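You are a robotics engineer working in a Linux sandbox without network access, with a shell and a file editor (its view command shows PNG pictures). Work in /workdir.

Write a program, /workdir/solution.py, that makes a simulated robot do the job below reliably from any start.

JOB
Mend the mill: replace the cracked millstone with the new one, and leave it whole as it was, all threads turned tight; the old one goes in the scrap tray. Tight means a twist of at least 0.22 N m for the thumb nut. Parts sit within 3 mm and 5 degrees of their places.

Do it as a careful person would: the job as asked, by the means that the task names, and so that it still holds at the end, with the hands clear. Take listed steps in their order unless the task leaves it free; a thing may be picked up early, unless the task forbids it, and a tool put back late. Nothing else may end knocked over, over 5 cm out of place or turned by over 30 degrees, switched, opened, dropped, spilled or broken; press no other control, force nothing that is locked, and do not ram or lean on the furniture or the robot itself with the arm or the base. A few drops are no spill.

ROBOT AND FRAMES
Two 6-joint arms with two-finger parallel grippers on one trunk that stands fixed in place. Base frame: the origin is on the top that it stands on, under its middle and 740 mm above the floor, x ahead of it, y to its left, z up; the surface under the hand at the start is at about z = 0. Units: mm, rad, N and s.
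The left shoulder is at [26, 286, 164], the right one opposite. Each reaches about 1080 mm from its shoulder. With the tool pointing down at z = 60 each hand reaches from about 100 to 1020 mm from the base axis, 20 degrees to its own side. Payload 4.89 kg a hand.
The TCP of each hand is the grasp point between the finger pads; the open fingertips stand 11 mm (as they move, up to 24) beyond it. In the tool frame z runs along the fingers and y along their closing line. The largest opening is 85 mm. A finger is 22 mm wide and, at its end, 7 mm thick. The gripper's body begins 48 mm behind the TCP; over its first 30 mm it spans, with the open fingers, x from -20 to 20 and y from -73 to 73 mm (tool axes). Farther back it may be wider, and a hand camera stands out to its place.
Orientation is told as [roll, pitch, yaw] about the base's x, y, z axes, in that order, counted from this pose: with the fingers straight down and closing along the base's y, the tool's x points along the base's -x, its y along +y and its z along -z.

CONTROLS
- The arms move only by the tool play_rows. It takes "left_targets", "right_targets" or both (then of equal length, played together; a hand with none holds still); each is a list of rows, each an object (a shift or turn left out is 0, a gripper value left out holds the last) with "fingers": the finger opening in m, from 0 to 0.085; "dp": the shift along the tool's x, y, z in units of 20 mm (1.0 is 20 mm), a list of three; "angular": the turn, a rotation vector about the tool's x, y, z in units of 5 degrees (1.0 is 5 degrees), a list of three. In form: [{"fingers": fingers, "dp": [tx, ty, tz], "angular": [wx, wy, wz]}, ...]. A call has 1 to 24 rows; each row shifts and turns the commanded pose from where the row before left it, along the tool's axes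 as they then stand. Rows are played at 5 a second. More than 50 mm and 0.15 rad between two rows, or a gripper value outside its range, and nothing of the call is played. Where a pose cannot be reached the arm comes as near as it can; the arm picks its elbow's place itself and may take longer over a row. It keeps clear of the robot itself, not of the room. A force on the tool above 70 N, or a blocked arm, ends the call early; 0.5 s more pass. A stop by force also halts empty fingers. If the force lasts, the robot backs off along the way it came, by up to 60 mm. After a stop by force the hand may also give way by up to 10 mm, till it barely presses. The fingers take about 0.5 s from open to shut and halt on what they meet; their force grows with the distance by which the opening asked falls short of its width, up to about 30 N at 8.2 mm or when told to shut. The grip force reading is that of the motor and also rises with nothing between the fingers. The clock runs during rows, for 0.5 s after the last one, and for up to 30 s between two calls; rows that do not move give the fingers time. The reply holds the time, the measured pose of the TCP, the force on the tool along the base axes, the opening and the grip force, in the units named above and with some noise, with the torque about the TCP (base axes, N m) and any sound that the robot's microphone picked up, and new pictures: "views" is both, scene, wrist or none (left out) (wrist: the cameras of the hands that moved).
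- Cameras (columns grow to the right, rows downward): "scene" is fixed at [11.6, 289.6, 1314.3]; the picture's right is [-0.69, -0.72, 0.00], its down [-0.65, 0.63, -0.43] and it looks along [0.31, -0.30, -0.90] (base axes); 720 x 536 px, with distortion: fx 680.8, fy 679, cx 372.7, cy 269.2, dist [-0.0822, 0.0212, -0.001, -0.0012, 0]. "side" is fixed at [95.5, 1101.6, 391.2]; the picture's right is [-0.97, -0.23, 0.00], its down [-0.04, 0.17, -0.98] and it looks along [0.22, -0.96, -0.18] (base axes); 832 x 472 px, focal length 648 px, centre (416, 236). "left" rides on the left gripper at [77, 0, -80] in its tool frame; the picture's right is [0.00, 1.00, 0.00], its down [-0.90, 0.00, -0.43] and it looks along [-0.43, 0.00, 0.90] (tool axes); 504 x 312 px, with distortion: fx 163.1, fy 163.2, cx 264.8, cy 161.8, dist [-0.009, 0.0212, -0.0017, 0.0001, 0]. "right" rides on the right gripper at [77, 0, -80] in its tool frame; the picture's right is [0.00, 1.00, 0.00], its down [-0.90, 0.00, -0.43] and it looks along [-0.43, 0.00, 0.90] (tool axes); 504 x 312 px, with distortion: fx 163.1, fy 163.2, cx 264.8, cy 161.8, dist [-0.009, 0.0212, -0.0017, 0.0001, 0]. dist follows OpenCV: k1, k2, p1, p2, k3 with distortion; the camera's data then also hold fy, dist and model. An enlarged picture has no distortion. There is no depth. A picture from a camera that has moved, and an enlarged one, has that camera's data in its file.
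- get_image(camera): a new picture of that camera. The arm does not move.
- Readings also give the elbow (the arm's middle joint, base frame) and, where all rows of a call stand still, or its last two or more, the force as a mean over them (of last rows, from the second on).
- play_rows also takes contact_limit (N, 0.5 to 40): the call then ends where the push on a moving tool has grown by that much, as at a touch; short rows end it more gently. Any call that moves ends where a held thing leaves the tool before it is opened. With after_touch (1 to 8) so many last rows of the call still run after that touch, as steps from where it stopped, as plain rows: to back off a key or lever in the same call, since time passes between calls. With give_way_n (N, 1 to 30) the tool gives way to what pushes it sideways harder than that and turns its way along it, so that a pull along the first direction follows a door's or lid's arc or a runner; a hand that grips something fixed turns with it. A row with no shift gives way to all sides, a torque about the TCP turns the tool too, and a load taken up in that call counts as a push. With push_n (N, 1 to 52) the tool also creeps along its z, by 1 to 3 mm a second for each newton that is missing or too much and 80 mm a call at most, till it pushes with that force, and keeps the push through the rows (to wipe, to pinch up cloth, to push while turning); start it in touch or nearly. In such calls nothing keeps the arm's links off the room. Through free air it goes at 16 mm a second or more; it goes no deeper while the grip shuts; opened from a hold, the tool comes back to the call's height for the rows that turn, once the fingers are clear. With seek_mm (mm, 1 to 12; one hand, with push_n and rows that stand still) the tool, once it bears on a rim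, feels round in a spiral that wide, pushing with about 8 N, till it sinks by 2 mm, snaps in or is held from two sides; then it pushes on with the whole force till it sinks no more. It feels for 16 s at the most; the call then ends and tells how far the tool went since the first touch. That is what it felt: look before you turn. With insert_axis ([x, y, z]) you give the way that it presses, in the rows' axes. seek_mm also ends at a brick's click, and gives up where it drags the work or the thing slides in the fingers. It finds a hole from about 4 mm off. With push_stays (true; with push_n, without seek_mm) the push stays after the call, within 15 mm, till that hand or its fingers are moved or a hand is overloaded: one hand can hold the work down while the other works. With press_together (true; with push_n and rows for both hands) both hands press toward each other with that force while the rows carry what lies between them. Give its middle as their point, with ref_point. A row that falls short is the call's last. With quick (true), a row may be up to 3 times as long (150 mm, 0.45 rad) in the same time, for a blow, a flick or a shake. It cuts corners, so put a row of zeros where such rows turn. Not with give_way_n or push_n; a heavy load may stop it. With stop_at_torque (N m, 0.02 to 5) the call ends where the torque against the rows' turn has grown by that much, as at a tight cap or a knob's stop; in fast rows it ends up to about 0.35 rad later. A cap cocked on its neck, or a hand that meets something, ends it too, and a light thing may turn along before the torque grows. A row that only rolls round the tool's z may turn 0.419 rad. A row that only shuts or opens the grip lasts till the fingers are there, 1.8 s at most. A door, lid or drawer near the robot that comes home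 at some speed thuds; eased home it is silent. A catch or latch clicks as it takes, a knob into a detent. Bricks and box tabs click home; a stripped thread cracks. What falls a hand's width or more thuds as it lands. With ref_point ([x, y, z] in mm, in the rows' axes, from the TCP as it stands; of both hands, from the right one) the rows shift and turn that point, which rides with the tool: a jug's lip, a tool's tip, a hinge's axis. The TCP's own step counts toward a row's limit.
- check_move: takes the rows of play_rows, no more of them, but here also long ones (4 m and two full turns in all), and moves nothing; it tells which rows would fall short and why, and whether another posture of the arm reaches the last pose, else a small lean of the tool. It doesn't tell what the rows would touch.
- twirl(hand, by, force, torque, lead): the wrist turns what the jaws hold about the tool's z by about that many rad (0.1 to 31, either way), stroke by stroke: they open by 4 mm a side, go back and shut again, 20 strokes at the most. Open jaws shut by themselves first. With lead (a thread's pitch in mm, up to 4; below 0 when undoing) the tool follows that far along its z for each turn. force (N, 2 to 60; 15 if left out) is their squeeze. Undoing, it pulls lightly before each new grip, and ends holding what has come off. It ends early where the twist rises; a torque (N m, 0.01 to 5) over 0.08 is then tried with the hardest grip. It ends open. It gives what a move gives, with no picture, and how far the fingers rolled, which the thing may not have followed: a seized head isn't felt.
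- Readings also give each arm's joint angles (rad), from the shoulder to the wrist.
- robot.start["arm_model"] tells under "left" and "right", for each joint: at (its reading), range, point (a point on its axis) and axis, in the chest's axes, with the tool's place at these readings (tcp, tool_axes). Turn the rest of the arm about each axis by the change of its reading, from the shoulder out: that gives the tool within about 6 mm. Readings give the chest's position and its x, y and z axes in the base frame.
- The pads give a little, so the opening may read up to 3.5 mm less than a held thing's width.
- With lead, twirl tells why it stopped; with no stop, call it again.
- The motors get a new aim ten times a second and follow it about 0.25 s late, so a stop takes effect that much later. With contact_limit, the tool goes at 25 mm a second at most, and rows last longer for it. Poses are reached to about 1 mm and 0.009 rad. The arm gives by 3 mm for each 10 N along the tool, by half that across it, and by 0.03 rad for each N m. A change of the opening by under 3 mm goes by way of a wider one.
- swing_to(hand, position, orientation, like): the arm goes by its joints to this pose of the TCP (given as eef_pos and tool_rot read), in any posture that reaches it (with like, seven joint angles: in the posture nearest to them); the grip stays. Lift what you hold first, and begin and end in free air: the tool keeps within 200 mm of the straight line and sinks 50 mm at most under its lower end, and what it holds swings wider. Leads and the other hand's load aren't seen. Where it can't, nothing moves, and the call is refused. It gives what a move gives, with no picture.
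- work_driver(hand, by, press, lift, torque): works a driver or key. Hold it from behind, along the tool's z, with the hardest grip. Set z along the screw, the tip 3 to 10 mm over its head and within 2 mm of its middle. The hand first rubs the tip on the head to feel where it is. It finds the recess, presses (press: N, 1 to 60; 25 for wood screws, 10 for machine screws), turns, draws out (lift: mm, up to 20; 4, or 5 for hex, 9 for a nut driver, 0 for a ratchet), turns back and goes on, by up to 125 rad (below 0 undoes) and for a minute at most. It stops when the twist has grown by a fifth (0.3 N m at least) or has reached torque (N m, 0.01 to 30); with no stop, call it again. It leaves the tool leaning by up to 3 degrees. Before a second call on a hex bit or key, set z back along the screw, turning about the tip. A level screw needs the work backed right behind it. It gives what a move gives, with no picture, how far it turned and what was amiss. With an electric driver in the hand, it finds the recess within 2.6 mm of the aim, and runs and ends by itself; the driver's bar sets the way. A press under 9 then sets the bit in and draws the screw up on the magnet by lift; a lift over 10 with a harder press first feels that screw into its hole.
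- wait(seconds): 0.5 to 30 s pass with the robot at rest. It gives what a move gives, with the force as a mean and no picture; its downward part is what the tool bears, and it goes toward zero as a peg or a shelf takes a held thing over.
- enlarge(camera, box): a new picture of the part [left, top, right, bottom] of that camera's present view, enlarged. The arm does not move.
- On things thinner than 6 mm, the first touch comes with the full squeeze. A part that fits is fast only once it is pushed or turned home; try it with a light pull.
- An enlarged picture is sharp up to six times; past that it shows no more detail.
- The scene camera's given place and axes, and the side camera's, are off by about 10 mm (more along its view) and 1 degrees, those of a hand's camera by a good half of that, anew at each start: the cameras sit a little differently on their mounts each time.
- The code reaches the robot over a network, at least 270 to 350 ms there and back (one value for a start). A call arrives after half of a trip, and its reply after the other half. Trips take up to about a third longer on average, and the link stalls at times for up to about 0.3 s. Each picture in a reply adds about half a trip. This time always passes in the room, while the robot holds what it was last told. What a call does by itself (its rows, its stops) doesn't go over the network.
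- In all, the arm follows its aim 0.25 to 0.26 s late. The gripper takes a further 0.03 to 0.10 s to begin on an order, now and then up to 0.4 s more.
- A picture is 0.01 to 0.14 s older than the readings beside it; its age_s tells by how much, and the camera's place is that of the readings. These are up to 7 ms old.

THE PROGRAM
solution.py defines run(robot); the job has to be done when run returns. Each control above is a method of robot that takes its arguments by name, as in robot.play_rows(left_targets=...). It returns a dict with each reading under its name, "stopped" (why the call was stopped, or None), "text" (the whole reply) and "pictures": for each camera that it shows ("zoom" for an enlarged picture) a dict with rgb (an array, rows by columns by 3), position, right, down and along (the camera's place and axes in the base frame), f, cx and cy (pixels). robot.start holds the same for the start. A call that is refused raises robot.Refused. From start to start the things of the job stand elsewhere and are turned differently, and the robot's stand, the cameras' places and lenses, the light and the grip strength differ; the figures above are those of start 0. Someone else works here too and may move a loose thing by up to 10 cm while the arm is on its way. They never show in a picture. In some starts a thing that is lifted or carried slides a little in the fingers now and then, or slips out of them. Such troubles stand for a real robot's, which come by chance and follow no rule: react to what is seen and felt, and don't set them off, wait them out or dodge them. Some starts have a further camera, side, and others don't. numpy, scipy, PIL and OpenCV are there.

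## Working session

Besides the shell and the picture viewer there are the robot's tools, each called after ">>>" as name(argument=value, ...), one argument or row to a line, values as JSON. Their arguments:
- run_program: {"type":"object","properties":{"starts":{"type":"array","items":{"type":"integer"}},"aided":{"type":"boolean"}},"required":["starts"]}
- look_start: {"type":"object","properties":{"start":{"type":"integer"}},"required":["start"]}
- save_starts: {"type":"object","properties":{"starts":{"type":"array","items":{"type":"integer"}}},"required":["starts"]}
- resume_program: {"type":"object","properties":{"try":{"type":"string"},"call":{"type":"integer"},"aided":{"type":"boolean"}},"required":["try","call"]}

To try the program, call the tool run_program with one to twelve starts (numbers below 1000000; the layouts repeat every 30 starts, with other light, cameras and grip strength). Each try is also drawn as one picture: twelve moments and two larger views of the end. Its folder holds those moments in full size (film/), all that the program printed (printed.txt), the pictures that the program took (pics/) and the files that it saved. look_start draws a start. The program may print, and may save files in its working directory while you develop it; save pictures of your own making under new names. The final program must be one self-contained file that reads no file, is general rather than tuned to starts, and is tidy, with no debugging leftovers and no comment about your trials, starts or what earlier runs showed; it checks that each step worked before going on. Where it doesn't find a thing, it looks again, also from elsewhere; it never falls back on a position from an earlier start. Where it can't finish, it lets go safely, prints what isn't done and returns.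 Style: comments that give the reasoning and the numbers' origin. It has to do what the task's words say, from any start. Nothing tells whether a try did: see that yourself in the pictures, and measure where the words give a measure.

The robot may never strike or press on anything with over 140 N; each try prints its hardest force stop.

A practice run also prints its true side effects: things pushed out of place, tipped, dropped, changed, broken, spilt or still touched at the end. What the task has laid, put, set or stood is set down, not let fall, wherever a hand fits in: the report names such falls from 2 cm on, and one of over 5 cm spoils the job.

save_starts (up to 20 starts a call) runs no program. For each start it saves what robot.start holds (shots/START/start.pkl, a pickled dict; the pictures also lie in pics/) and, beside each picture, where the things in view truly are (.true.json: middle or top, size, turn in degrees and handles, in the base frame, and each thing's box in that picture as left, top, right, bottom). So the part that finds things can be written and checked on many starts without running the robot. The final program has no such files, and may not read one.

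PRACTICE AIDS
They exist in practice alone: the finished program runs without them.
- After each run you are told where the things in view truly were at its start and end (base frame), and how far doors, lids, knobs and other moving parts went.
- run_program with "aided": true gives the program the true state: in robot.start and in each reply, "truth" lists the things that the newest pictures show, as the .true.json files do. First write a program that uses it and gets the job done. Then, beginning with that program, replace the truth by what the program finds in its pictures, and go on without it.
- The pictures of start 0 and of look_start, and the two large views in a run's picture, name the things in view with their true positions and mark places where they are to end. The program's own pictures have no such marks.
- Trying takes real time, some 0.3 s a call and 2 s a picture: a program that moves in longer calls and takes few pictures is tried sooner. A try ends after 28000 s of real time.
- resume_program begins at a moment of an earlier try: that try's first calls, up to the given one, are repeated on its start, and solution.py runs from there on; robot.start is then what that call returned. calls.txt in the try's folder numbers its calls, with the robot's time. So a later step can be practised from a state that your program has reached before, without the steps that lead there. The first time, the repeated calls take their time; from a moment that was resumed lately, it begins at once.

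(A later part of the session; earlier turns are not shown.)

View /workdir/v/m0.png

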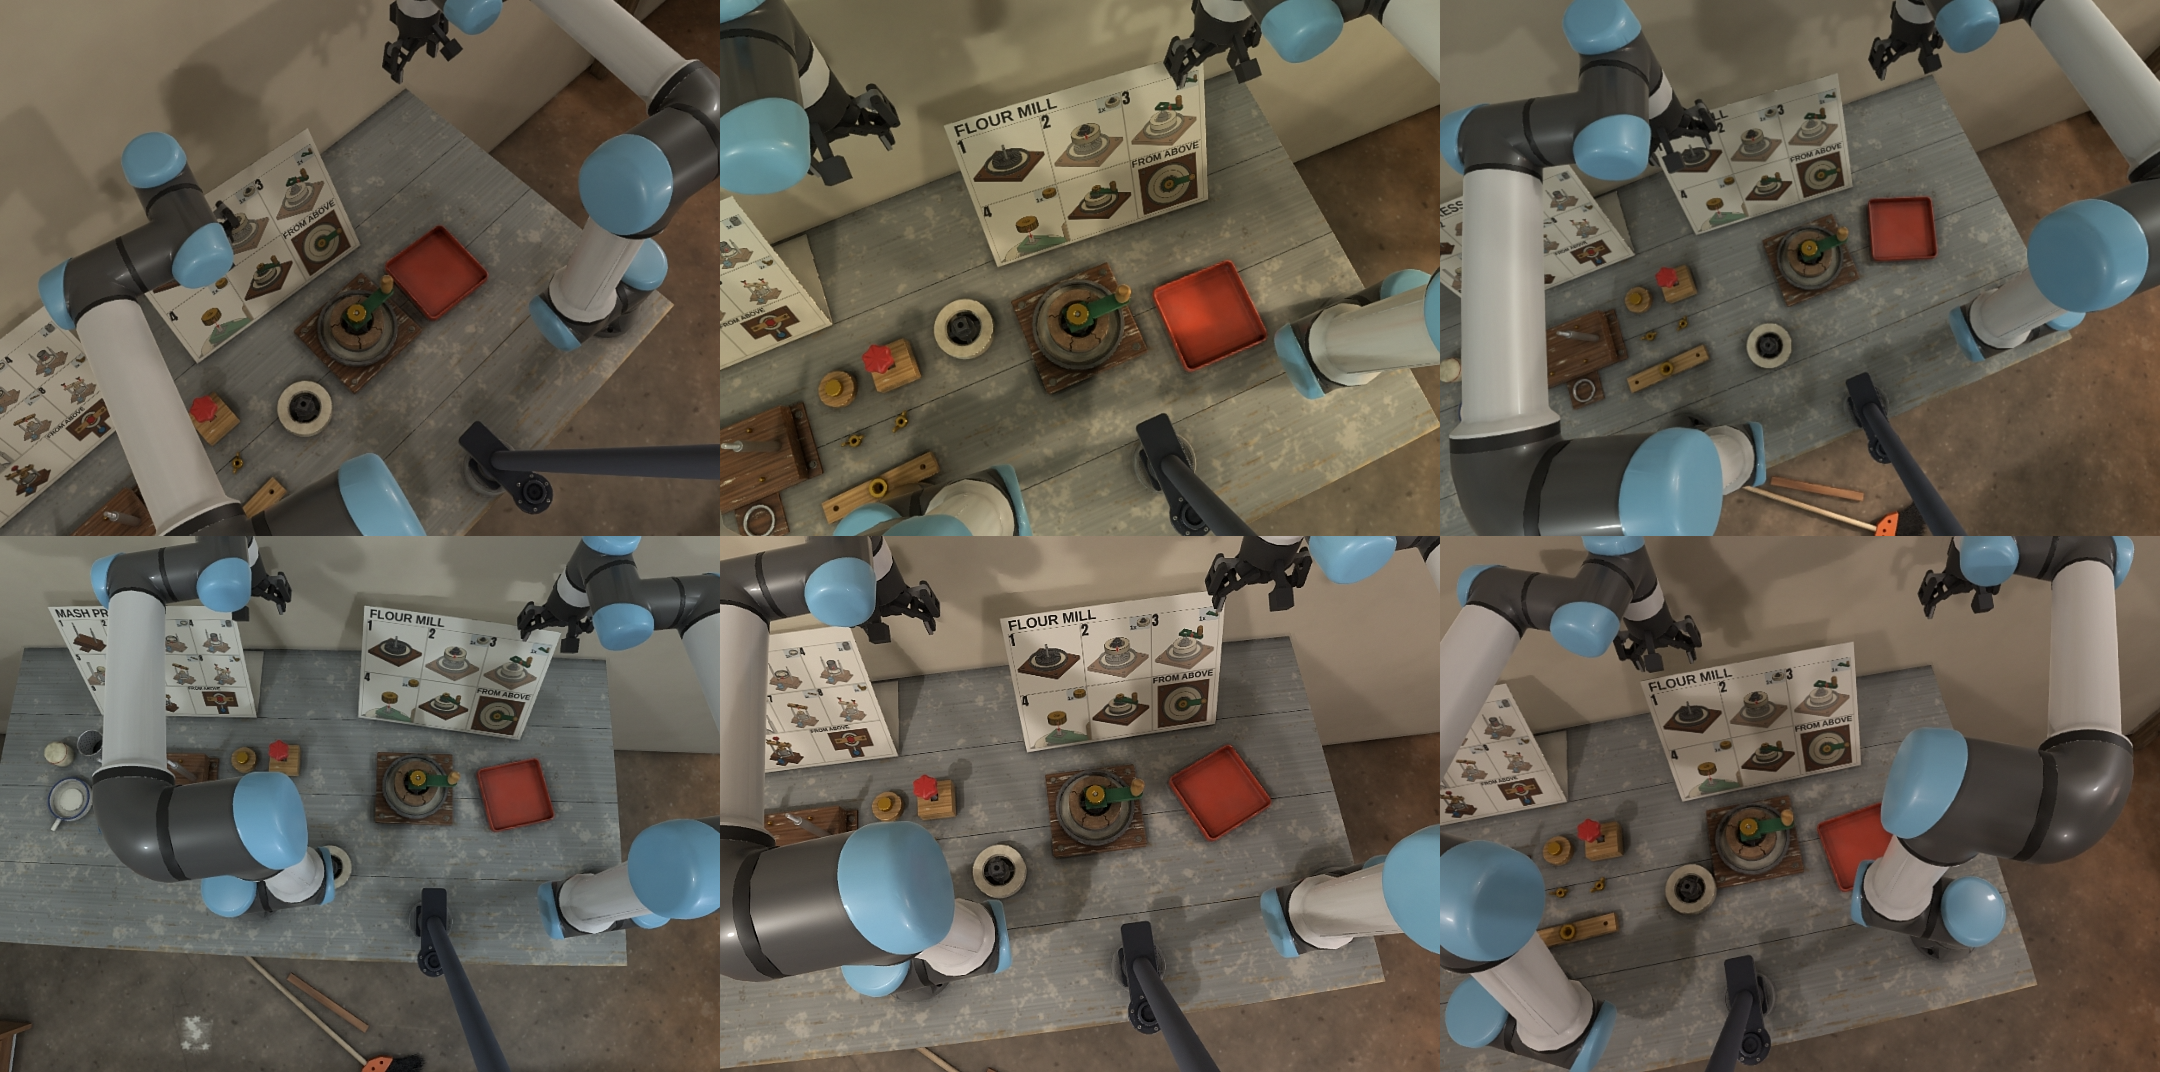

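View /workdir/v/m1.png

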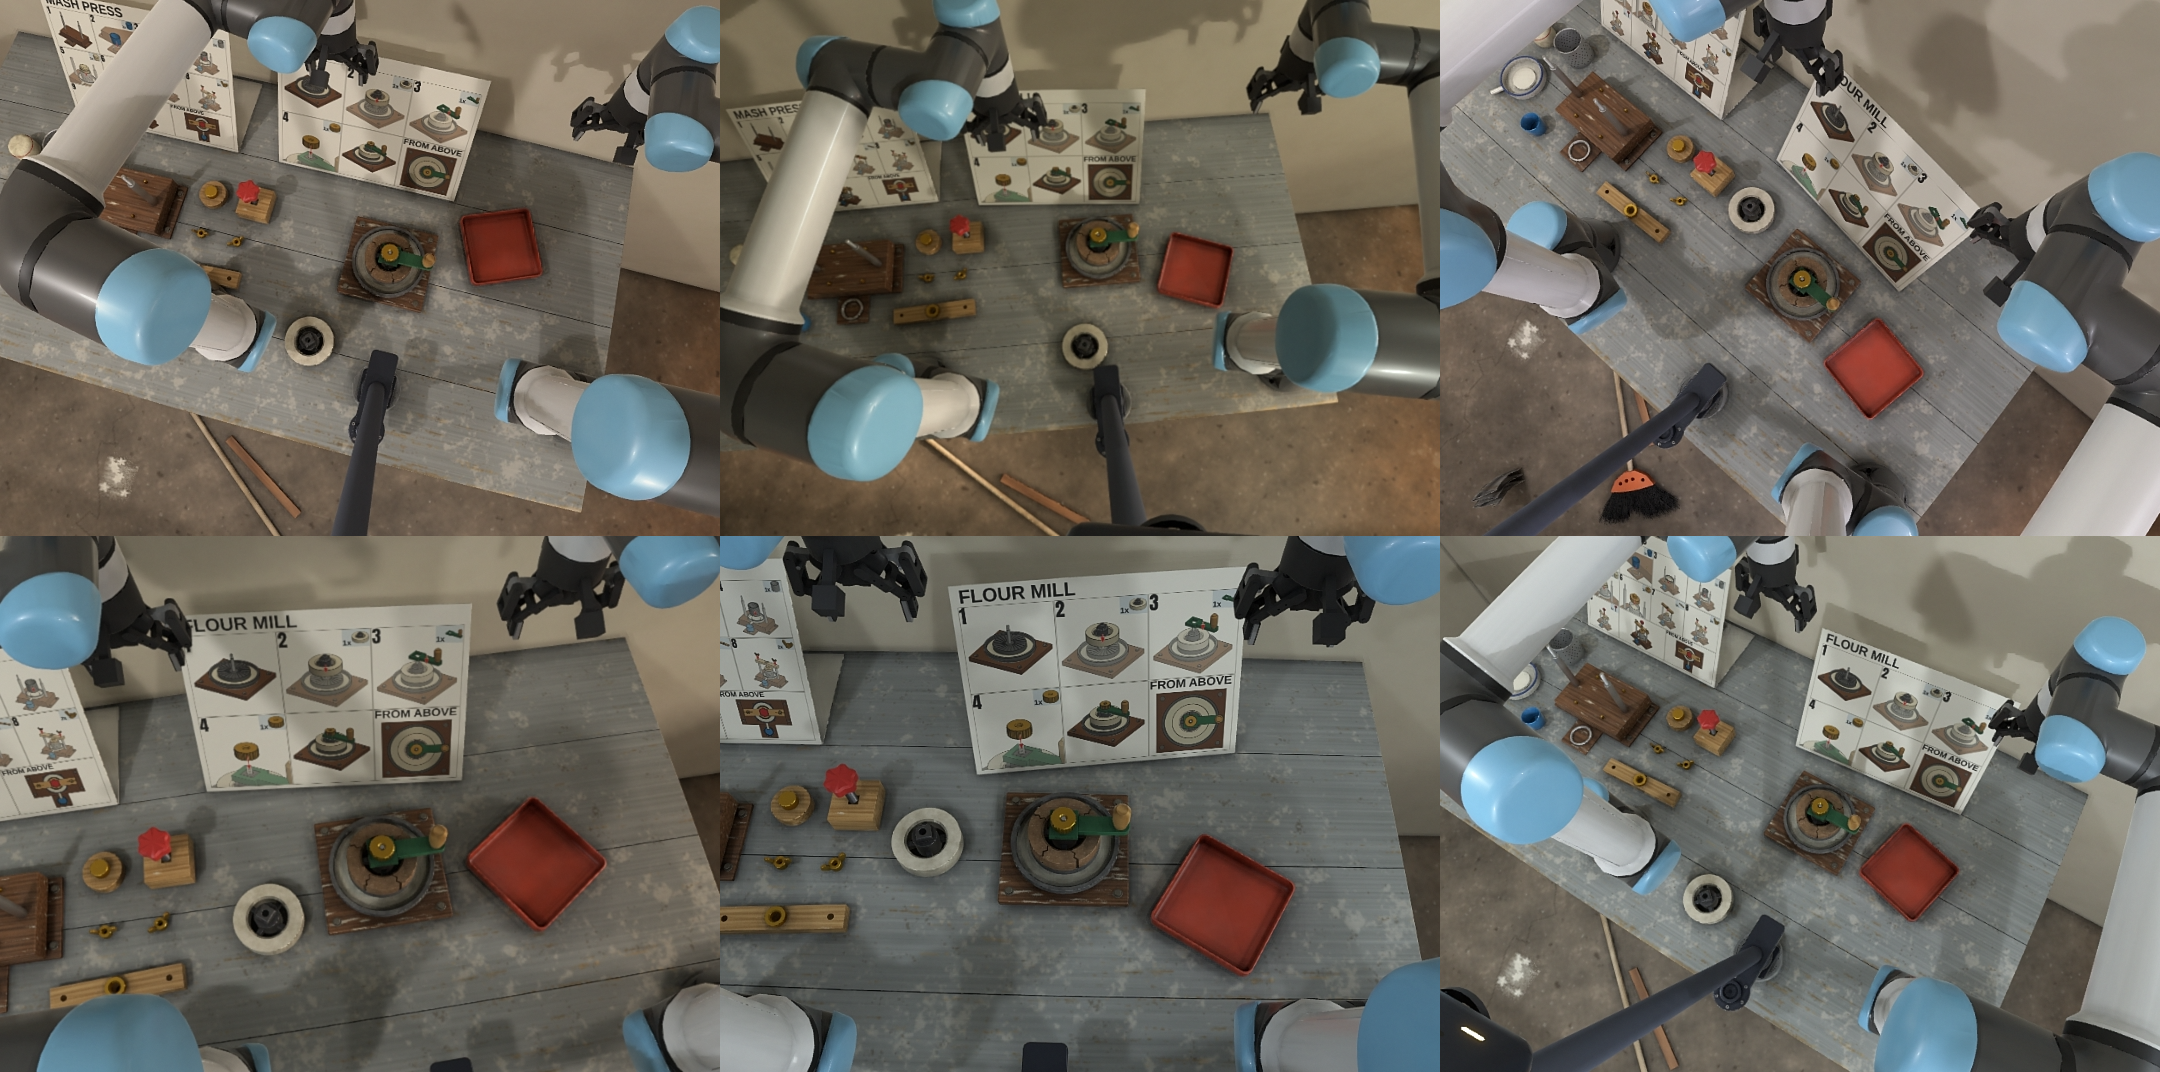

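```bash
cd /workdir; python3 -c "
import json,pickle
for s in range(30):
    T={}
    for c in ['scene','left','right','side']:
        try: d=json.load(open(f'shots/{s}/pics/000_{c}.true.json'))
        except: continue
        for t in d['things']:
            if 'centre' in t: T[t['name']]=t
    g=lambda n: (T[n]['centre'][:2],T[n]['yaw']) if n in T else None
    f=lambda n: '%s %d,%d,%d'%(n[:5],*g(n)[0],g(n)[1]) if g(n) else '-'
    print(s, *[f(n)+' |' for n in ['new millstone','thumb nut','mill crank','scrap tray','leaflet']])
"
```

```text
0 new m 324,174,-154 | thumb 371,-10,-90 | mill  371,-46,-90 | scrap 350,-218,-95 | leafl 623,52,-95 |
1 new m 344,228,1 | thumb 270,40,-90 | mill  271,4,-90 | scrap 197,-182,-91 | leafl 514,-82,-94 |
2 new m 209,157,115 | thumb 371,-10,-90 | mill  371,-46,-90 | scrap 358,-251,-109 | leafl 621,20,-94 |
3 new m 118,240,94 | thumb 320,40,-90 | mill  321,4,-90 | scrap 310,-210,-76 | leafl 594,660,-90 |
4 new m 215,246,-175 | thumb 320,40,-90 | mill  321,4,-90 | scrap 324,-225,-66 | leafl 594,660,-90 |
5 new m 238,88,-31 | thumb 321,-60,-90 | mill  321,-96,-90 | - | leafl 546,-122,-89 |
6 new m 61,163,-132 | thumb 270,40,-90 | mill  271,4,-90 | scrap 369,-196,-68 | leafl 546,139,-90 |
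7 new m 132,42,-120 | thumb 370,-10,-90 | mill  371,-46,-90 | scrap 296,-242,-111 | leafl 606,75,-95 |
8 new m 375,190,95 | thumb 320,-10,-90 | mill  321,-46,-90 | scrap 280,-245,-101 | leafl 572,10,-98 |
9 new m 317,220,141 | thumb 370,40,-90 | mill  371,4,-90 | scrap 342,-199,-56 | leafl 622,83,-96 |
10 new m 373,198,105 | thumb 370,-10,-90 | mill  371,-46,-90 | scrap 285,-242,-121 | leafl 617,-60,-83 |
11 new m 47,158,138 | thumb 320,40,-90 | mill  321,4,-90 | scrap 315,-187,-105 | leafl 573,-14,-85 |
12 new m 204,174,-51 | thumb 320,-10,-90 | mill  321,-46,-90 | scrap 325,-233,-86 | leafl 567,34,-98 |
13 new m 296,207,-66 | thumb 370,-10,-90 | mill  371,-46,-90 | scrap 393,-273,-103 | leafl 626,-99,-92 |
14 new m 388,225,112 | thumb 320,40,-90 | mill  321,4,-90 | - | leafl 586,47,-93 |
15 new m 365,211,-90 | thumb 370,-10,-90 | mill  371,-46,-90 | scrap 336,-229,-105 | leafl 627,43,-97 |
16 new m 311,227,-2 | thumb 370,-10,-90 | mill  371,-46,-90 | - | leafl 601,-45,-86 |
17 new m 112,-130,58 | thumb 371,-210,-90 | mill  371,-246,-90 | scrap 327,-413,-100 | leafl 625,-176,-96 |
18 new m 147,-3,93 | thumb 320,40,-90 | mill  321,4,-90 | scrap 279,-186,-86 | leafl 570,-10,-84 |
19 new m 90,156,-124 | thumb 320,40,-90 | mill  321,4,-90 | - | leafl 541,145,-88 |
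20 new m 254,197,13 | thumb 320,40,-90 | mill  321,4,-90 | scrap 314,-169,-78 | leafl 572,-30,-85 |
21 new m 190,244,156 | thumb 320,40,-90 | mill  321,4,-90 | - | leafl 594,660,-90 |
22 new m 322,240,-29 | thumb 320,40,-90 | mill  321,4,-90 | scrap 253,-212,-117 | leafl 571,12,-85 |
23 new m 166,51,28 | thumb 371,-10,-90 | mill  371,-46,-90 | scrap 309,-237,-124 | leafl 612,94,-98 |
24 new m 226,180,-55 | thumb 370,-10,-90 | mill  371,-46,-90 | scrap 342,-230,-89 | leafl 618,85,-96 |
25 new m 94,-179,162 | thumb 371,-210,-90 | mill  371,-246,-90 | scrap 387,-473,-124 | leafl 592,-127,-88 |
26 new m 282,200,-63 | thumb 370,-10,-90 | mill  371,-46,-90 | scrap 291,-239,-119 | leafl 613,-64,-87 |
27 new m 218,220,152 | thumb 320,40,-90 | mill  321,4,-90 | scrap 221,-177,-79 | leafl 552,65,-92 |
28 new m 396,183,22 | thumb 370,-10,-90 | mill  371,-46,-90 | scrap 377,-249,-84 | leafl 597,-103,-87 |
29 new m 385,213,114 | thumb 320,40,-90 | mill  321,4,-90 | scrap 282,-202,-113 | leafl 598,15,-90 |
```

```bash
cd /workdir; cat > solution.py <<'E'
import numpy as np
def run(robot):
    for box in ([230,40,380,150],[320,40,470,150],[400,30,540,140],[240,140,380,245],[330,140,470,245],[410,130,530,230],[270,240,420,380],[160,260,260,350]):
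        r=robot.enlarge(camera='scene',box=box)
        p=r['pictures']['zoom']; print({a:(b if a!='rgb' else b.shape) for a,b in p.items()}); print(r['text'])
    r=robot.get_image(camera='side')
    print(r['text'])
    S=r['pictures']['side']
    for P,h in (([370,-20,70],110),([373,198,25],70)):
        d=np.array(P)-S['position']; z=d@S['along']; u=S['cx']+S['f']*(d@S['right'])/z; v=S['cy']+S['f']*(d@S['down'])/z
        w=h*S['f']/z
        robot.enlarge(camera='side',box=[int(u-w),int(v-w*.7),int(u+w),int(v+w*.7)])
E
```

```text
(no output)
```

>>> run_program(
  starts=[10],
  aided=true,
)

```text
start 10: the program ran to its end; ended at 5 s after 11 calls; force stops 0; side effects: none; picture: runs/003_start10/film.png
truly, at the start (base frame, mm): new millstone middle [373.0, 198.0, 25.0], turned 105.0 degrees; mill crank middle [371.0, -46.0, 113.0], turned -90.0 degrees; thumb nut middle [370.0, -10.0, 104.0], turned -90.0 degrees; cracked millstone middle [370.0, -10.0, 71.0], turned -90.0 degrees; scrap tray top [285.0, -242.0, 4.0], turned -121.0 degrees; press spindle middle [430.0, 315.0, 56.0], turned -90.0 degrees; spindle holder middle [430.0, 315.0, 18.0], turned -90.0 degrees; leaflet middle [617.0, -60.0, 133.0], turned -83.0 degrees; pressing block middle [430.0, 420.0, 18.0], turned -90.0 degrees; wing nut middle [336.0, 335.0, 12.0], turned -50.0 degrees; scrap tray middle [285.0, -242.0, 13.0], turned -121.0 degrees; wing nut middle [336.0, 420.0, 12.0], turned -90.0 degrees
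truly, at the end (base frame, mm): new millstone middle [373.0, 198.0, 25.0], turned 105.0 degrees; mill crank middle [371.0, -46.0, 113.0], turned -90.0 degrees; thumb nut middle [370.0, -10.0, 104.0], turned -90.0 degrees; cracked millstone middle [370.0, -10.0, 71.0], turned -90.0 degrees; scrap tray top [285.0, -242.0, 4.0], turned -121.0 degrees; press spindle middle [430.0, 315.0, 56.0], turned -90.0 degrees; spindle holder middle [430.0, 315.0, 18.0], turned -90.0 degrees; leaflet middle [617.0, -60.0, 133.0], turned -83.0 degrees; pressing block middle [430.0, 420.0, 18.0], turned -90.0 degrees; wing nut middle [336.0, 335.0, 12.0], turned -50.0 degrees; scrap tray middle [285.0, -242.0, 13.0], turned -121.0 degrees; wing nut middle [336.0, 420.0, 12.0], turned -90.0 degrees
{'position': array([-43.4, -44.7, 951.8]), 'right': array([ 0.0232, -0.9997,  0.    ]), 'down': array([-0.884 , -0.0205, -0.467 ]), 'along': array([ 0.4669,  0.0108, -0.8843]), 'f': 3231.5, 'cx': 684.7, 'cy': 1105.6, 'age_s': 0.079, 'rgb': (540, 720, 3)}
4.75 times; it has an f, cx and cy of its own
{'position': array([-43.4, -44.7, 951.8]), 'right': array([ 0.0232, -0.9997,  0.    ]), 'down': array([-0.884 , -0.0205, -0.467 ]), 'along': array([ 0.4669,  0.0108, -0.8843]), 'f': 3235.2, 'cx': 252.1, 'cy': 1106.2, 'age_s': 0.07, 'rgb': (540, 720, 3)}
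4.75 times; it has an f, cx and cy of its own
{'position': array([-43.4, -44.7, 951.8]), 'right': array([ 0.0232, -0.9997,  0.    ]), 'down': array([-0.884 , -0.0205, -0.467 ]), 'along': array([ 0.4669,  0.0108, -0.8843]), 'f': 3240.1, 'cx': -109.9, 'cy': 1157.9, 'age_s': 0.051, 'rgb': (540, 720, 3)}
4.76 times; it has an f, cx and cy of its own
{'position': array([-43.4, -44.7, 951.8]), 'right': array([ 0.0232, -0.9997,  0.    ]), 'down': array([-0.884 , -0.0205, -0.467 ]), 'along': array([ 0.4669,  0.0108, -0.8843]), 'f': 3469.7, 'cx': 680.9, 'cy': 663.5, 'age_s': 0.042, 'rgb': (540, 720, 3)}
5.10 times; it has an f, cx and cy of its own
{'position': array([-43.4, -44.7, 951.8]), 'right': array([ 0.0232, -0.9997,  0.    ]), 'down': array([-0.884 , -0.0205, -0.467 ]), 'along': array([ 0.4669,  0.0108, -0.8843]), 'f': 3472.5, 'cx': 219.8, 'cy': 663.6, 'age_s': 0.101, 'rgb': (540, 720, 3)}
5.10 times; it has an f, cx and cy of its own
{'position': array([-43.4, -44.7, 951.8]), 'right': array([ 0.0232, -0.9997,  0.    ]), 'down': array([-0.884 , -0.0205, -0.467 ]), 'along': array([ 0.4669,  0.0108, -0.8843]), 'f': 3629.2, 'cx': -162.4, 'cy': 749.6, 'age_s': 0.072, 'rgb': (540, 720, 3)}
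5.33 times; it has an f, cx and cy of its own
{'position': array([-43.4, -44.7, 951.8]), 'right': array([ 0.0232, -0.9997,  0.    ]), 'down': array([-0.884 , -0.0205, -0.467 ]), 'along': array([ 0.4669,  0.0108, -0.8843]), 'f': 2609.1, 'cx': 466.5, 'cy': 112.3, 'age_s': 0.073, 'rgb': (540, 720, 3)}
3.83 times; it has an f, cx and cy of its own
{'position': array([-43.4, -44.7, 951.8]), 'right': array([ 0.0232, -0.9997,  0.    ]), 'down': array([-0.884 , -0.0205, -0.467 ]), 'along': array([ 0.4669,  0.0108, -0.8843]), 'f': 4038.6, 'cx': 1330.6, 'cy': 54.7, 'age_s': 0.044, 'rgb': (540, 720, 3)}
5.93 times; it has an f, cx and cy of its own
taken
```

```bash
cd /workdir; ls -R runs/003_start10 | head -60; cat runs/003_start10/calls.txt; cat > mont.py <<'E'
import sys,cv2,numpy as np
def mont(files,cols,out,w=None):
    ims=[cv2.imread(f) if isinstance(f,str) else f for f in files]
    if w: ims=[cv2.resize(i,(w,int(i.shape[0]*w/i.shape[1])),interpolation=cv2.INTER_AREA if w<i.shape[1] else cv2.INTER_CUBIC) for i in ims]
    H=max(i.shape[0] for i in ims);W=max(i.shape[1] for i in ims)
    rows=(len(ims)+cols-1)//cols
    o=np.zeros((rows*H,cols*W,3),np.uint8)
    for k,i in enumerate(ims): o[k//cols*H:k//cols*H+i.shape[0],k%cols*W:k%cols*W+i.shape[1]]=i
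    cv2.imwrite(out,o)
if __name__=='__main__':
    mont(sys.argv[4:],int(sys.argv[2]),sys.argv[1],int(sys.argv[3]) or None)
E
python3 mont.py v/a.png 3 0 $(ls runs/003_start10/pics/*zoom*.png | head -6); python3 mont.py v/b.png 2 0 $(ls runs/003_start10/pics/*zoom*.png | tail -4)
```

```text
runs/003_start10:
calls.txt
film
film.png
pics
printed.txt
solution.py

runs/003_start10/film:
00_0s.png
01_0s.png
02_0s.png
03_0s.png
04_0s.png
05_0s.png
06_5s.png
07_5s.png
08_5s.png
09_5s.png
10_5s.png
11_5s.png

runs/003_start10/pics:
000_left.json
000_left.png
000_right.json
000_right.png
000_scene.json
000_scene.png
000_side.json
000_side.png
001_zoom.json
001_zoom.png
002_zoom.json
002_zoom.png
003_zoom.json
003_zoom.png
004_zoom.json
004_zoom.png
005_zoom.json
005_zoom.png
006_zoom.json
006_zoom.png
007_zoom.json
007_zoom.png
008_zoom.json
008_zoom.png
009_side.json
009_side.png
010_zoom.json
010_zoom.png
011_zoom.json
011_zoom.png
1 0.2 s enlarge
2 0.7 s enlarge
3 1.1 s enlarge
4 1.6 s enlarge
5 2.0 s enlarge
6 2.5 s enlarge
7 3.0 s enlarge
8 3.4 s enlarge
9 3.9 s get_image
10 4.3 s enlarge
11 4.8 s enlarge
```

View /workdir/v/a.png

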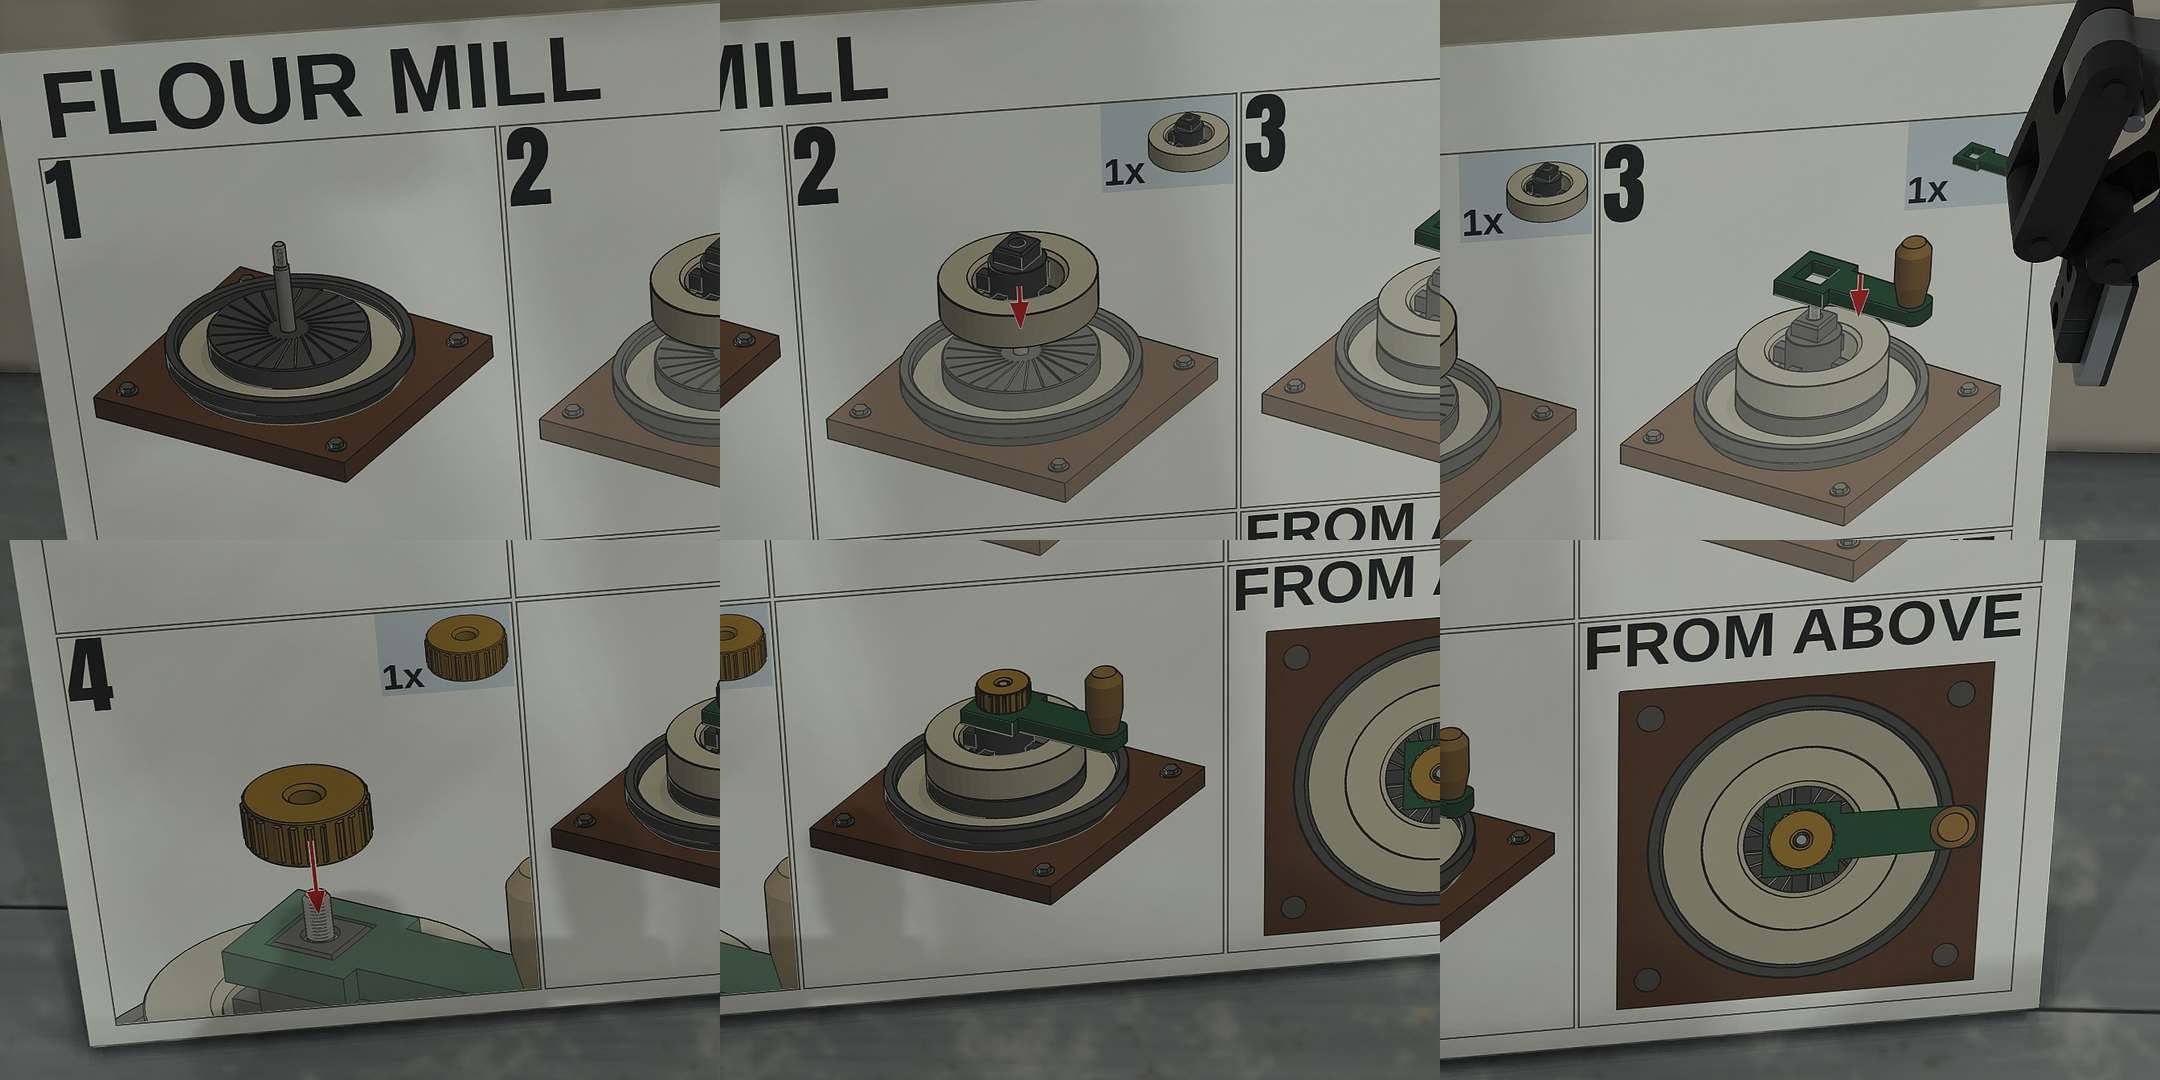

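View /workdir/v/b.png

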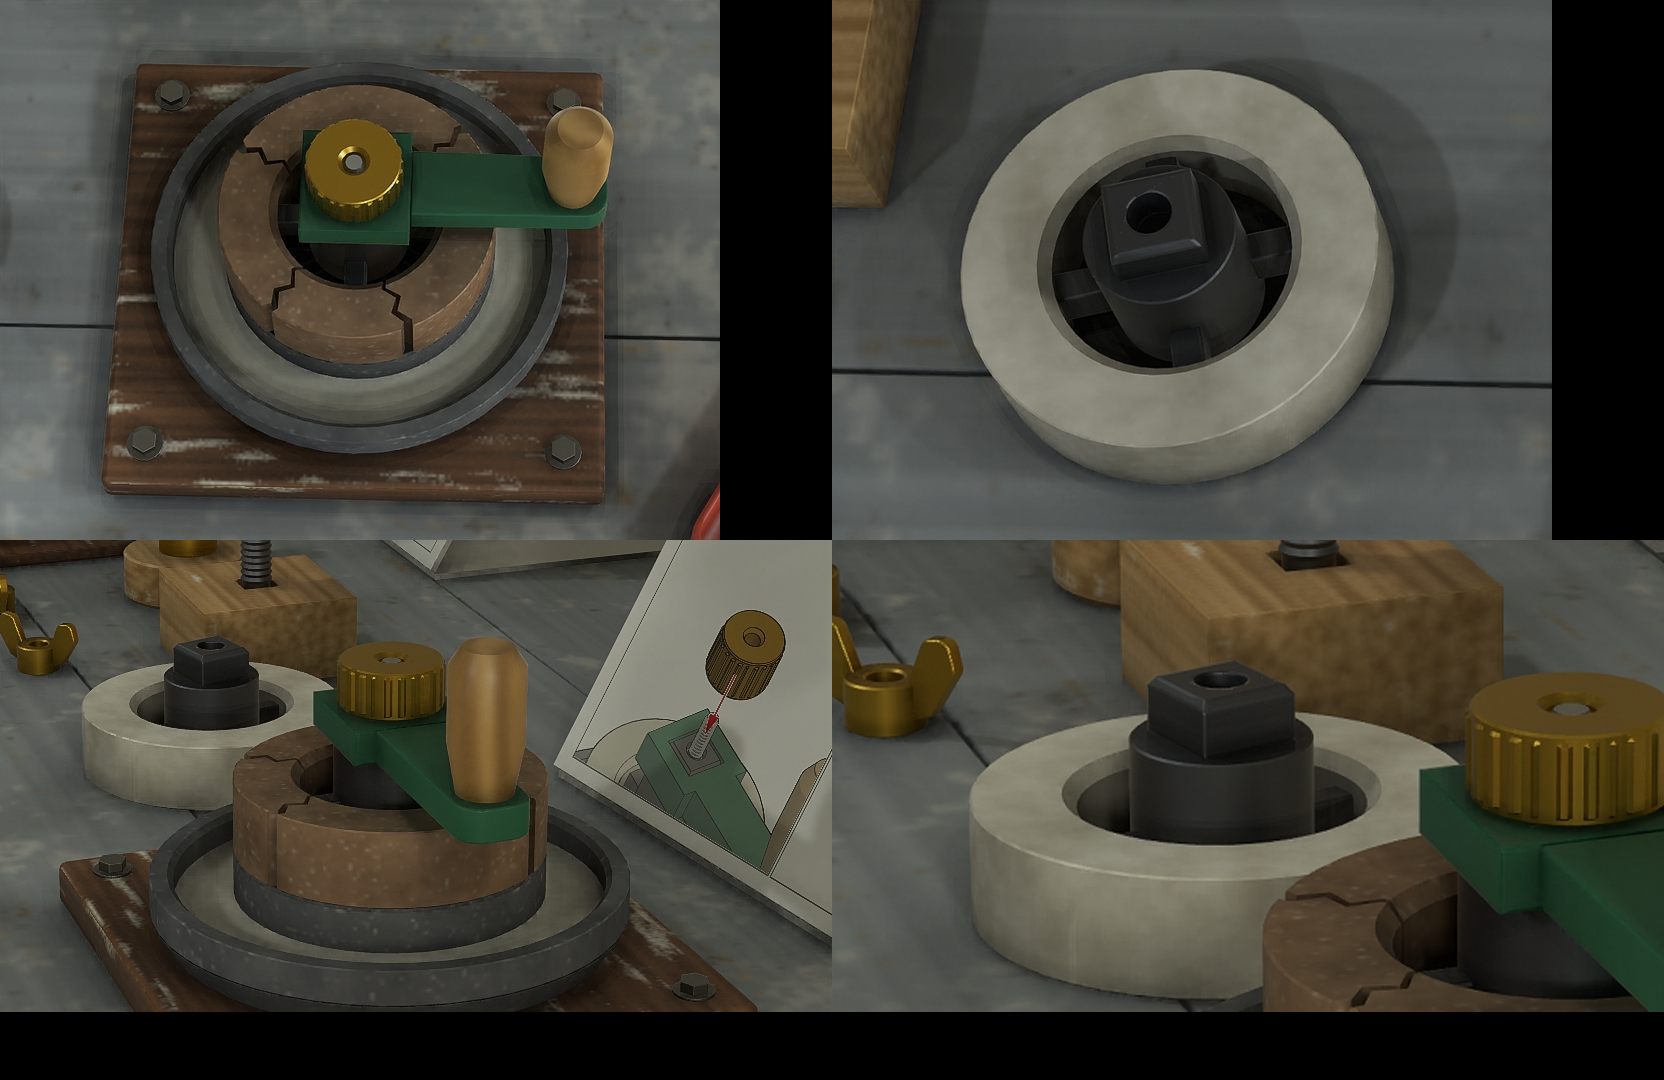

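```bash
cd /workdir; cat > lib0.py <<'E'
import numpy as np, pickle, cv2
from scipy.spatial.transform import Rotation as Rot
R0=np.diag([-1.,1,-1])
LOG=open('log.txt','w')
def log(*a):
    print(*a,file=LOG,flush=True)
def down(yaw): return Rot.from_euler('z',yaw).as_matrix()@R0
np.set_printoptions(precision=2,suppress=True,linewidth=200)
class Arm:
    def __init__(s,robot,side):
        s.r=robot;s.side=side;s.last=robot.start
    def g(s,k): return np.array(s.last[s.side+'_'+k])
    @property
    def p(s): return s.g('eef_pos')
    @property
    def R(s): return Rot.from_euler('xyz',s.g('tool_rot')).as_matrix()@R0
    def st(s,tag=''):
        log(tag,'t',s.last['clock'],'p',s.p,'rot',np.degrees(s.g('tool_rot')),'F',s.g('ft_force'),'T',s.g('torque'),'gap',s.g('finger_gap'),'gf',s.g('grip_force'),'stop',s.last['stopped'])
    def play(s,rows,**k):
        s.last=s.r.play_rows(**{s.side+'_targets':rows},**k); return s.last
    def rows(s,p,R,step=40,astep=0.14,p0=None,R0=None):
        p0=s.p if p0 is None else p0;R0=s.R if R0 is None else R0
        w=Rot.from_matrix(R0.T@R).as_rotvec();d=np.array(p)-p0
        n=max(1,int(np.ceil(np.linalg.norm(d)/step)),int(np.ceil(np.linalg.norm(w)/astep)))
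        out=[];Rc=R0
        for i in range(n):
            out.append({'dp':list(Rc.T@d/n/20),'angular':list(np.degrees(w/n)/5)});Rc=Rc@Rot.from_rotvec(w/n).as_matrix()
        return out
    def go(s,p,yaw=None,step=40,fingers=None,**k):
        R=s.R if yaw is None else (down(yaw) if np.isscalar(yaw) else yaw)
        rows=s.rows(p,R,step)
        if fingers is not None: rows[0]['fingers']=fingers/1000
        for i in range(0,len(rows),24):
            s.play(rows[i:i+24],**k)
            if s.last['stopped']: break
        return s.last
    def grip(s,mm,n=2,**k): return s.play([{'fingers':mm/1000}]+[{}]*n,**k)
    def wait(s,t=0.5): s.last=s.r.wait(seconds=t); return s.last
    def zoom(s,P,rad,cam=None):
        cam=cam or s.side
        S=s.r.get_image(camera=cam)['pictures'][cam]
        d=np.array(P)-S['position']; z=d@S['along']; u=S['cx']+S['f']*(d@S['right'])/z; v=S['cy']+S['f']*(d@S['down'])/z
        w=rad*S['f']/z;H,W=S['rgb'].shape[:2]
        return s.r.enlarge(camera=cam,box=[int(max(0,u-w*1.5)),int(max(0,v-w)),int(min(W,u+w*1.5)),int(min(H,v+w))])['pictures']['zoom']
def truth(rep):
    return {t['name']:t for t in rep.get('truth',[]) if 'centre' in t}
E
cat > exp.py <<'E'
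def run(robot):
    log(robot.start['truth'] if not isinstance(robot.start['truth'],list) else 'list')
    A=Arm(robot,'right');L=Arm(robot,'left')
    c=np.array([370.3,-10.,0])
    L.go([420,420,400],0);L.st('left')
    A.go([c[0],c[1],260],0,views='both');A.st('over');log(A.last['text']);log(A.last['truth'])
    A.play([{}]);A.st('null')
    A.play([{}]);A.st('null')
    A.go([c[0],c[1],260],0);A.st('over2')
    A.go([c[0],c[1],170],0,views='wrist');A.st('low')
    A.zoom(c+[0,0,112],40)
    for g in (60,44,34,24,0,50):
        A.grip(g,views='wrist');A.st('grip%d'%g)
        A.zoom(A.p+[0,0,-30],60,'side')
    A.go([c[0],c[1],121],0,step=15,contact_limit=5,views='wrist');A.st('atnut');log(A.last['text'])
    A.grip(0,n=4,views='wrist');A.st('gripped');log(A.last['text'])
    A.zoom(c+[0,0,112],60,'side')
    for d in ([0,.05,0],[0,-.1,0],[0,.05,0],[.05,0,0],[-.1,0,0],[.05,0,0]):
        A.play([{'dp':d},{},{},{}]);A.st('shift%s'%d)
    A.last=robot.twirl(hand='right',by=-6,force=30,lead=-1.25);A.st('tw');log(A.last['text'])
    A.zoom(c+[0,0,112],40,'side')
    A.last=robot.twirl(hand='right',by=-6,force=30,lead=-1.25);A.st('tw');log(A.last['text'])
    A.zoom(c+[0,0,112],40,'side')
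E
cat lib0.py exp.py > solution.py
```

```text
(no output)
```

>>> run_program(
  starts=[10],
  aided=true,
)

```text
start 10: the program ran to its end; ended at 100 s after 42 calls; force stops 0; side effects: none; picture: runs/004_start10/film.png
truly, at the start (base frame, mm): new millstone middle [373.0, 198.0, 25.0], turned 105.0 degrees; mill crank middle [371.0, -46.0, 113.0], turned -90.0 degrees; thumb nut middle [370.0, -10.0, 104.0], turned -90.0 degrees; cracked millstone middle [370.0, -10.0, 71.0], turned -90.0 degrees; scrap tray top [285.0, -242.0, 4.0], turned -121.0 degrees; press spindle middle [430.0, 315.0, 56.0], turned -90.0 degrees; spindle holder middle [430.0, 315.0, 18.0], turned -90.0 degrees; leaflet middle [617.0, -60.0, 133.0], turned -83.0 degrees; pressing block middle [430.0, 420.0, 18.0], turned -90.0 degrees; wing nut middle [336.0, 335.0, 12.0], turned -50.0 degrees; scrap tray middle [285.0, -242.0, 13.0], turned -121.0 degrees; wing nut middle [336.0, 420.0, 12.0], turned -90.0 degrees
truly, at the end (base frame, mm): new millstone middle [373.0, 198.0, 25.0], turned 105.0 degrees; mill crank middle [371.0, -48.0, 112.0], turned -89.0 degrees; thumb nut middle [370.0, -10.0, 106.0], turned -122.0 degrees; cracked millstone middle [370.0, -10.0, 71.0], turned -90.0 degrees; scrap tray top [285.0, -242.0, 4.0], turned -121.0 degrees; leaflet middle [617.0, -60.0, 133.0], turned -83.0 degrees; scrap tray middle [285.0, -242.0, 13.0], turned -121.0 degrees; press spindle middle [430.0, 315.0, 56.0], turned -90.0 degrees; spindle holder middle [430.0, 315.0, 18.0], turned -90.0 degrees; wing nut middle [336.0, 335.0, 12.0], turned -50.0 degrees; pressing block middle [430.0, 420.0, 18.0], turned -90.0 degrees; wing nut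 middle [336.0, 420.0, 12.0], turned -90.0 degrees; cross beam middle [246.0, 400.0, 14.0], turned -87.0 degrees; leaflet middle [644.0, 610.0, 133.0], turned -90.0 degrees
```

```bash
cd /workdir; ls runs/004_start10 runs/004_start10/pics/*.png | xargs -n1 basename | tr '\n' ' '; cut -c1-600 runs/004_start10/log.txt | grep -v '^left_\|^chest\|elbow'
```

```text
000_left.png 000_right.png 000_scene.png 000_side.png 002_right.png 002_scene.png 006_right.png 007_right.png 009_zoom.png 010_right.png 011_side.png 012_zoom.png 013_right.png 014_side.png 016_zoom.png 017_right.png 018_side.png 019_zoom.png 020_right.png 021_side.png 023_zoom.png 024_right.png 025_side.png 026_zoom.png 027_right.png 029_side.png 030_zoom.png 031_right.png 032_right.png 034_side.png 035_zoom.png 045_side.png 046_zoom.png 049_side.png 050_zoom.png 004_start10: calls.txt film film.png log.txt pics printed.txt solution.py list
left t 1.9 p [420.2 421.7 400.2] rot [-0.34 -0.17  0.  ] F [-0.3  0.1  0.5] T [-0.03  0.01  0.  ] gap 85.1 gf 0.1 stop None
over t 4.3 p [369.4  -9.1 261.4] rot [-0.29 -0.11  0.  ] F [-0.2  0.3 -1.3] T [ 0.03 -0.01  0.01] gap 85.1 gf 0.2 stop None
clock: 4.3
right_eef_pos: [369.4, -9.1, 261.4]
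right_tool_rot: [-0.005, -0.002, 0.0]
right_ft_force: [-0.2, 0.3, -1.3]
right_torque: [0.03, -0.01, 0.01]
right_finger_gap: 85.1
right_grip_force: 0.2
right_joint angles: [0.663, 0.035, 0.0, 1.756, 1.787, 1.576, 0.663]
right joints allow a turn about the tool's z of: [2.269, -3.665]
[{'name': 'new millstone', 'centre': [373.0, 198.0, 25.0], 'size': [104.0, 104.0, 50.0], 'yaw': 105.0, 'tilt': 0, 'foot_top_z': [0.0, 50.0]}, {'name': 'mill crank', 'centre': [371.0, -46.0, 113.0], 'size': [112.0, 40.0, 58.0], 'yaw': -90.0, 'tilt': 1, 'foot_top_z': [83.0, 143.0]}, {'name': 'thumb nut', 'centre': [370.0, -10.0, 104.0], 'size': [34.0, 34.0, 16.0], 'yaw': -90.0, 'tilt': 0, 'foot_top_z': [96.0, 112.0]}, {'name': 'cracked millstone', 'centre': [370.0, -10.0, 71.0], 'size': [104.0, 104.0, 50.0], 'yaw': -90.0, 'tilt': 0, 'foot_top_z': [46.0, 96.0]}, {'name': 'scrap tray', 'top': [285
null t 5.6 p [370.1  -9.6 261.8] rot [0. 0. 0.] F [ 0.7 -0.9 -0.6] T [-0.02 -0.01  0.  ] gap 85.1 gf 0.0 stop None
null t 6.6 p [370.1  -9.6 261.8] rot [0. 0. 0.] F [ 0.1  0.4 -0.7] T [ 0.01 -0.02  0.03] gap 85.1 gf 0.0 stop None
over2 t 7.6 p [371.1  -9.7 259.9] rot [0. 0. 0.] F [ 0.1  0.5 -0.9] T [ 0.01 -0.01 -0.03] gap 85.1 gf 0.2 stop None
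low t 9.0 p [369.8 -10.8 167.4] rot [-0.06  0.11  0.  ] F [-0.6  0.4 -0.4] T [ 0.    0.02 -0.01] gap 85.1 gf 0.0 stop None
grip60 t 11.6 p [369.7 -10.7 167.8] rot [0. 0. 0.] F [-0.1  0.3  0.7] T [-0.01  0.    0.  ] gap 59.9 gf 0.1 stop None
grip44 t 14.3 p [369.7 -10.7 167.8] rot [0. 0. 0.] F [0.6 0.6 0.7] T [ 0.01 -0.04 -0.02] gap 44.1 gf 0.0 stop None
grip34 t 16.9 p [369.7 -10.7 167.8] rot [0. 0. 0.] F [ 0.4 -0.1 -0.8] T [-0.03 -0.02  0.01] gap 34.3 gf 0.1 stop None
grip24 t 19.6 p [369.7 -10.7 167.8] rot [0. 0. 0.] F [-0.9  0.7  0.3] T [-0.03  0.   -0.02] gap 24.0 gf 0.0 stop None
grip0 t 22.2 p [369.7 -10.7 167.8] rot [0. 0. 0.] F [-1.1 -0.1  0. ] T [0.02 0.   0.02] gap 0.0 gf 27.6 stop None
grip50 t 25.1 p [369.7 -10.7 167.7] rot [0. 0. 0.] F [0.3 0.7 0.4] T [-0.01  0.02  0.02] gap 50.3 gf 0.1 stop None
atnut t 28.8 p [369.4  -9.1 121.5] rot [0. 0. 0.] F [ 0.1  1.1 -0.8] T [-0.03  0.03  0.01] gap 50.3 gf 0.1 stop None
clock: 28.8
right_eef_pos: [369.4, -9.1, 121.5]
right_tool_rot: [0.0, 0.0, 0.0]
right_ft_force: [0.1, 1.1, -0.8]
right_torque: [-0.03, 0.03, 0.01]
right_finger_gap: 50.3
right_grip_force: 0.1
right_joint angles: [0.661, 0.171, 0.0, 1.995, 2.164, 1.571, 0.661]
right joints allow a turn about the tool's z of: [2.269, -3.665]
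gripped t 31.0 p [369.9 -10.2 121.5] rot [-0.06  0.    0.  ] F [-0.4  0.   1. ] T [ 0.06  0.1  -0.04] gap 34.0 gf 36.1 stop None
clock: 31.0
right_eef_pos: [369.9, -10.2, 121.5]
right_tool_rot: [-0.001, 0.0, 0.0]
right_ft_force: [-0.4, 0.0, 1.0]
right_mean force: [-0.11, -0.29, 0.36]
right_torque: [0.06, 0.1, -0.04]
right_finger_gap: 34.0
right_grip_force: 36.1
right_joint angles: [0.661, 0.169, 0.0, 1.995, 2.164, 1.573, 0.661]
right joints allow a turn about the tool's z of: [2.269, -3.665]
shift[0, 0.05, 0] t 33.6 p [370.  -10.1 121.5] rot [-0.06  0.11  0.  ] F [-3.4 -4.2  0.3] T [-0.06  0.   -0.02] gap 34.0 gf 35.9 stop None
shift[0, -0.1, 0] t 35.2 p [370.  -10.2 121.5] rot [-0.11  0.23  0.  ] F [-3.   0.2  0.6] T [-0.02  0.01  0.02] gap 34.0 gf 35.3 stop None
shift[0, 0.05, 0] t 36.8 p [370.  -10.2 121.5] rot [-0.11  0.23  0.  ] F [-3.3 -1.   0.2] T [ 0.12  0.13 -0.02] gap 34.0 gf 35.3 stop None
shift[0.05, 0, 0] t 38.4 p [369.9 -10.2 121.5] rot [-0.11  0.    0.  ] F [-0.6 -0.1  1.4] T [0.03 0.09 0.01] gap 34.0 gf 35.7 stop None
shift[-0.1, 0, 0] t 40.0 p [370.  -10.2 121.5] rot [-0.11  0.17  0.  ] F [-6.5 -0.5  0.8] T [ 0.02  0.06 -0.03] gap 34.0 gf 36.1 stop None
shift[0.05, 0, 0] t 41.6 p [370.  -10.2 121.5] rot [-0.11  0.11  0.  ] F [ 1.1  0.3 -0.2] T [ 0.   -0.03  0.02] gap 34.0 gf 35.4 stop None
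tw t 65.3 p [370.4  -9.9 122.6] rot [ -0.11   0.   163.69] F [0.1 0.  0. ] T [0.03 0.02 0.  ] gap 51.3 gf 0.0 stop None
clock: 65.3
right_eef_pos: [370.4, -9.9, 122.6]
right_tool_rot: [-0.002, 0.0, 2.857]
right_ft_force: [0.1, 0.0, 0.0]
right_mean force: [0.27, -0.02, -0.08]
right_torque: [0.03, 0.02, 0.0]
right_finger_gap: 51.3
right_grip_force: 0.0
right_joint angles: [0.66, 0.168, 0.0, 1.995, 2.162, 1.571, -2.197]
fingers rolled: -6.004
strokes: 3
tw t 99.0 p [371.1 -10.5 123.7] rot [ -0.11  -0.11 147.31] F [0.6 0.1 0.8] T [-0.02  0.    0.02] gap 51.3 gf 0.0 stop None
clock: 99.0
right_eef_pos: [371.1, -10.5, 123.7]
right_tool_rot: [-0.002, -0.002, 2.571]
right_ft_force: [0.6, 0.1, 0.8]
right_mean force: [-0.1, 0.15, 0.1]
right_torque: [-0.02, 0.0, 0.02]
right_finger_gap: 51.3
right_grip_force: 0.0
right_joint angles: [0.656, 0.166, 0.0, 1.993, 2.159, 1.569, -1.915]
fingers rolled: -6.004
strokes: 3
```

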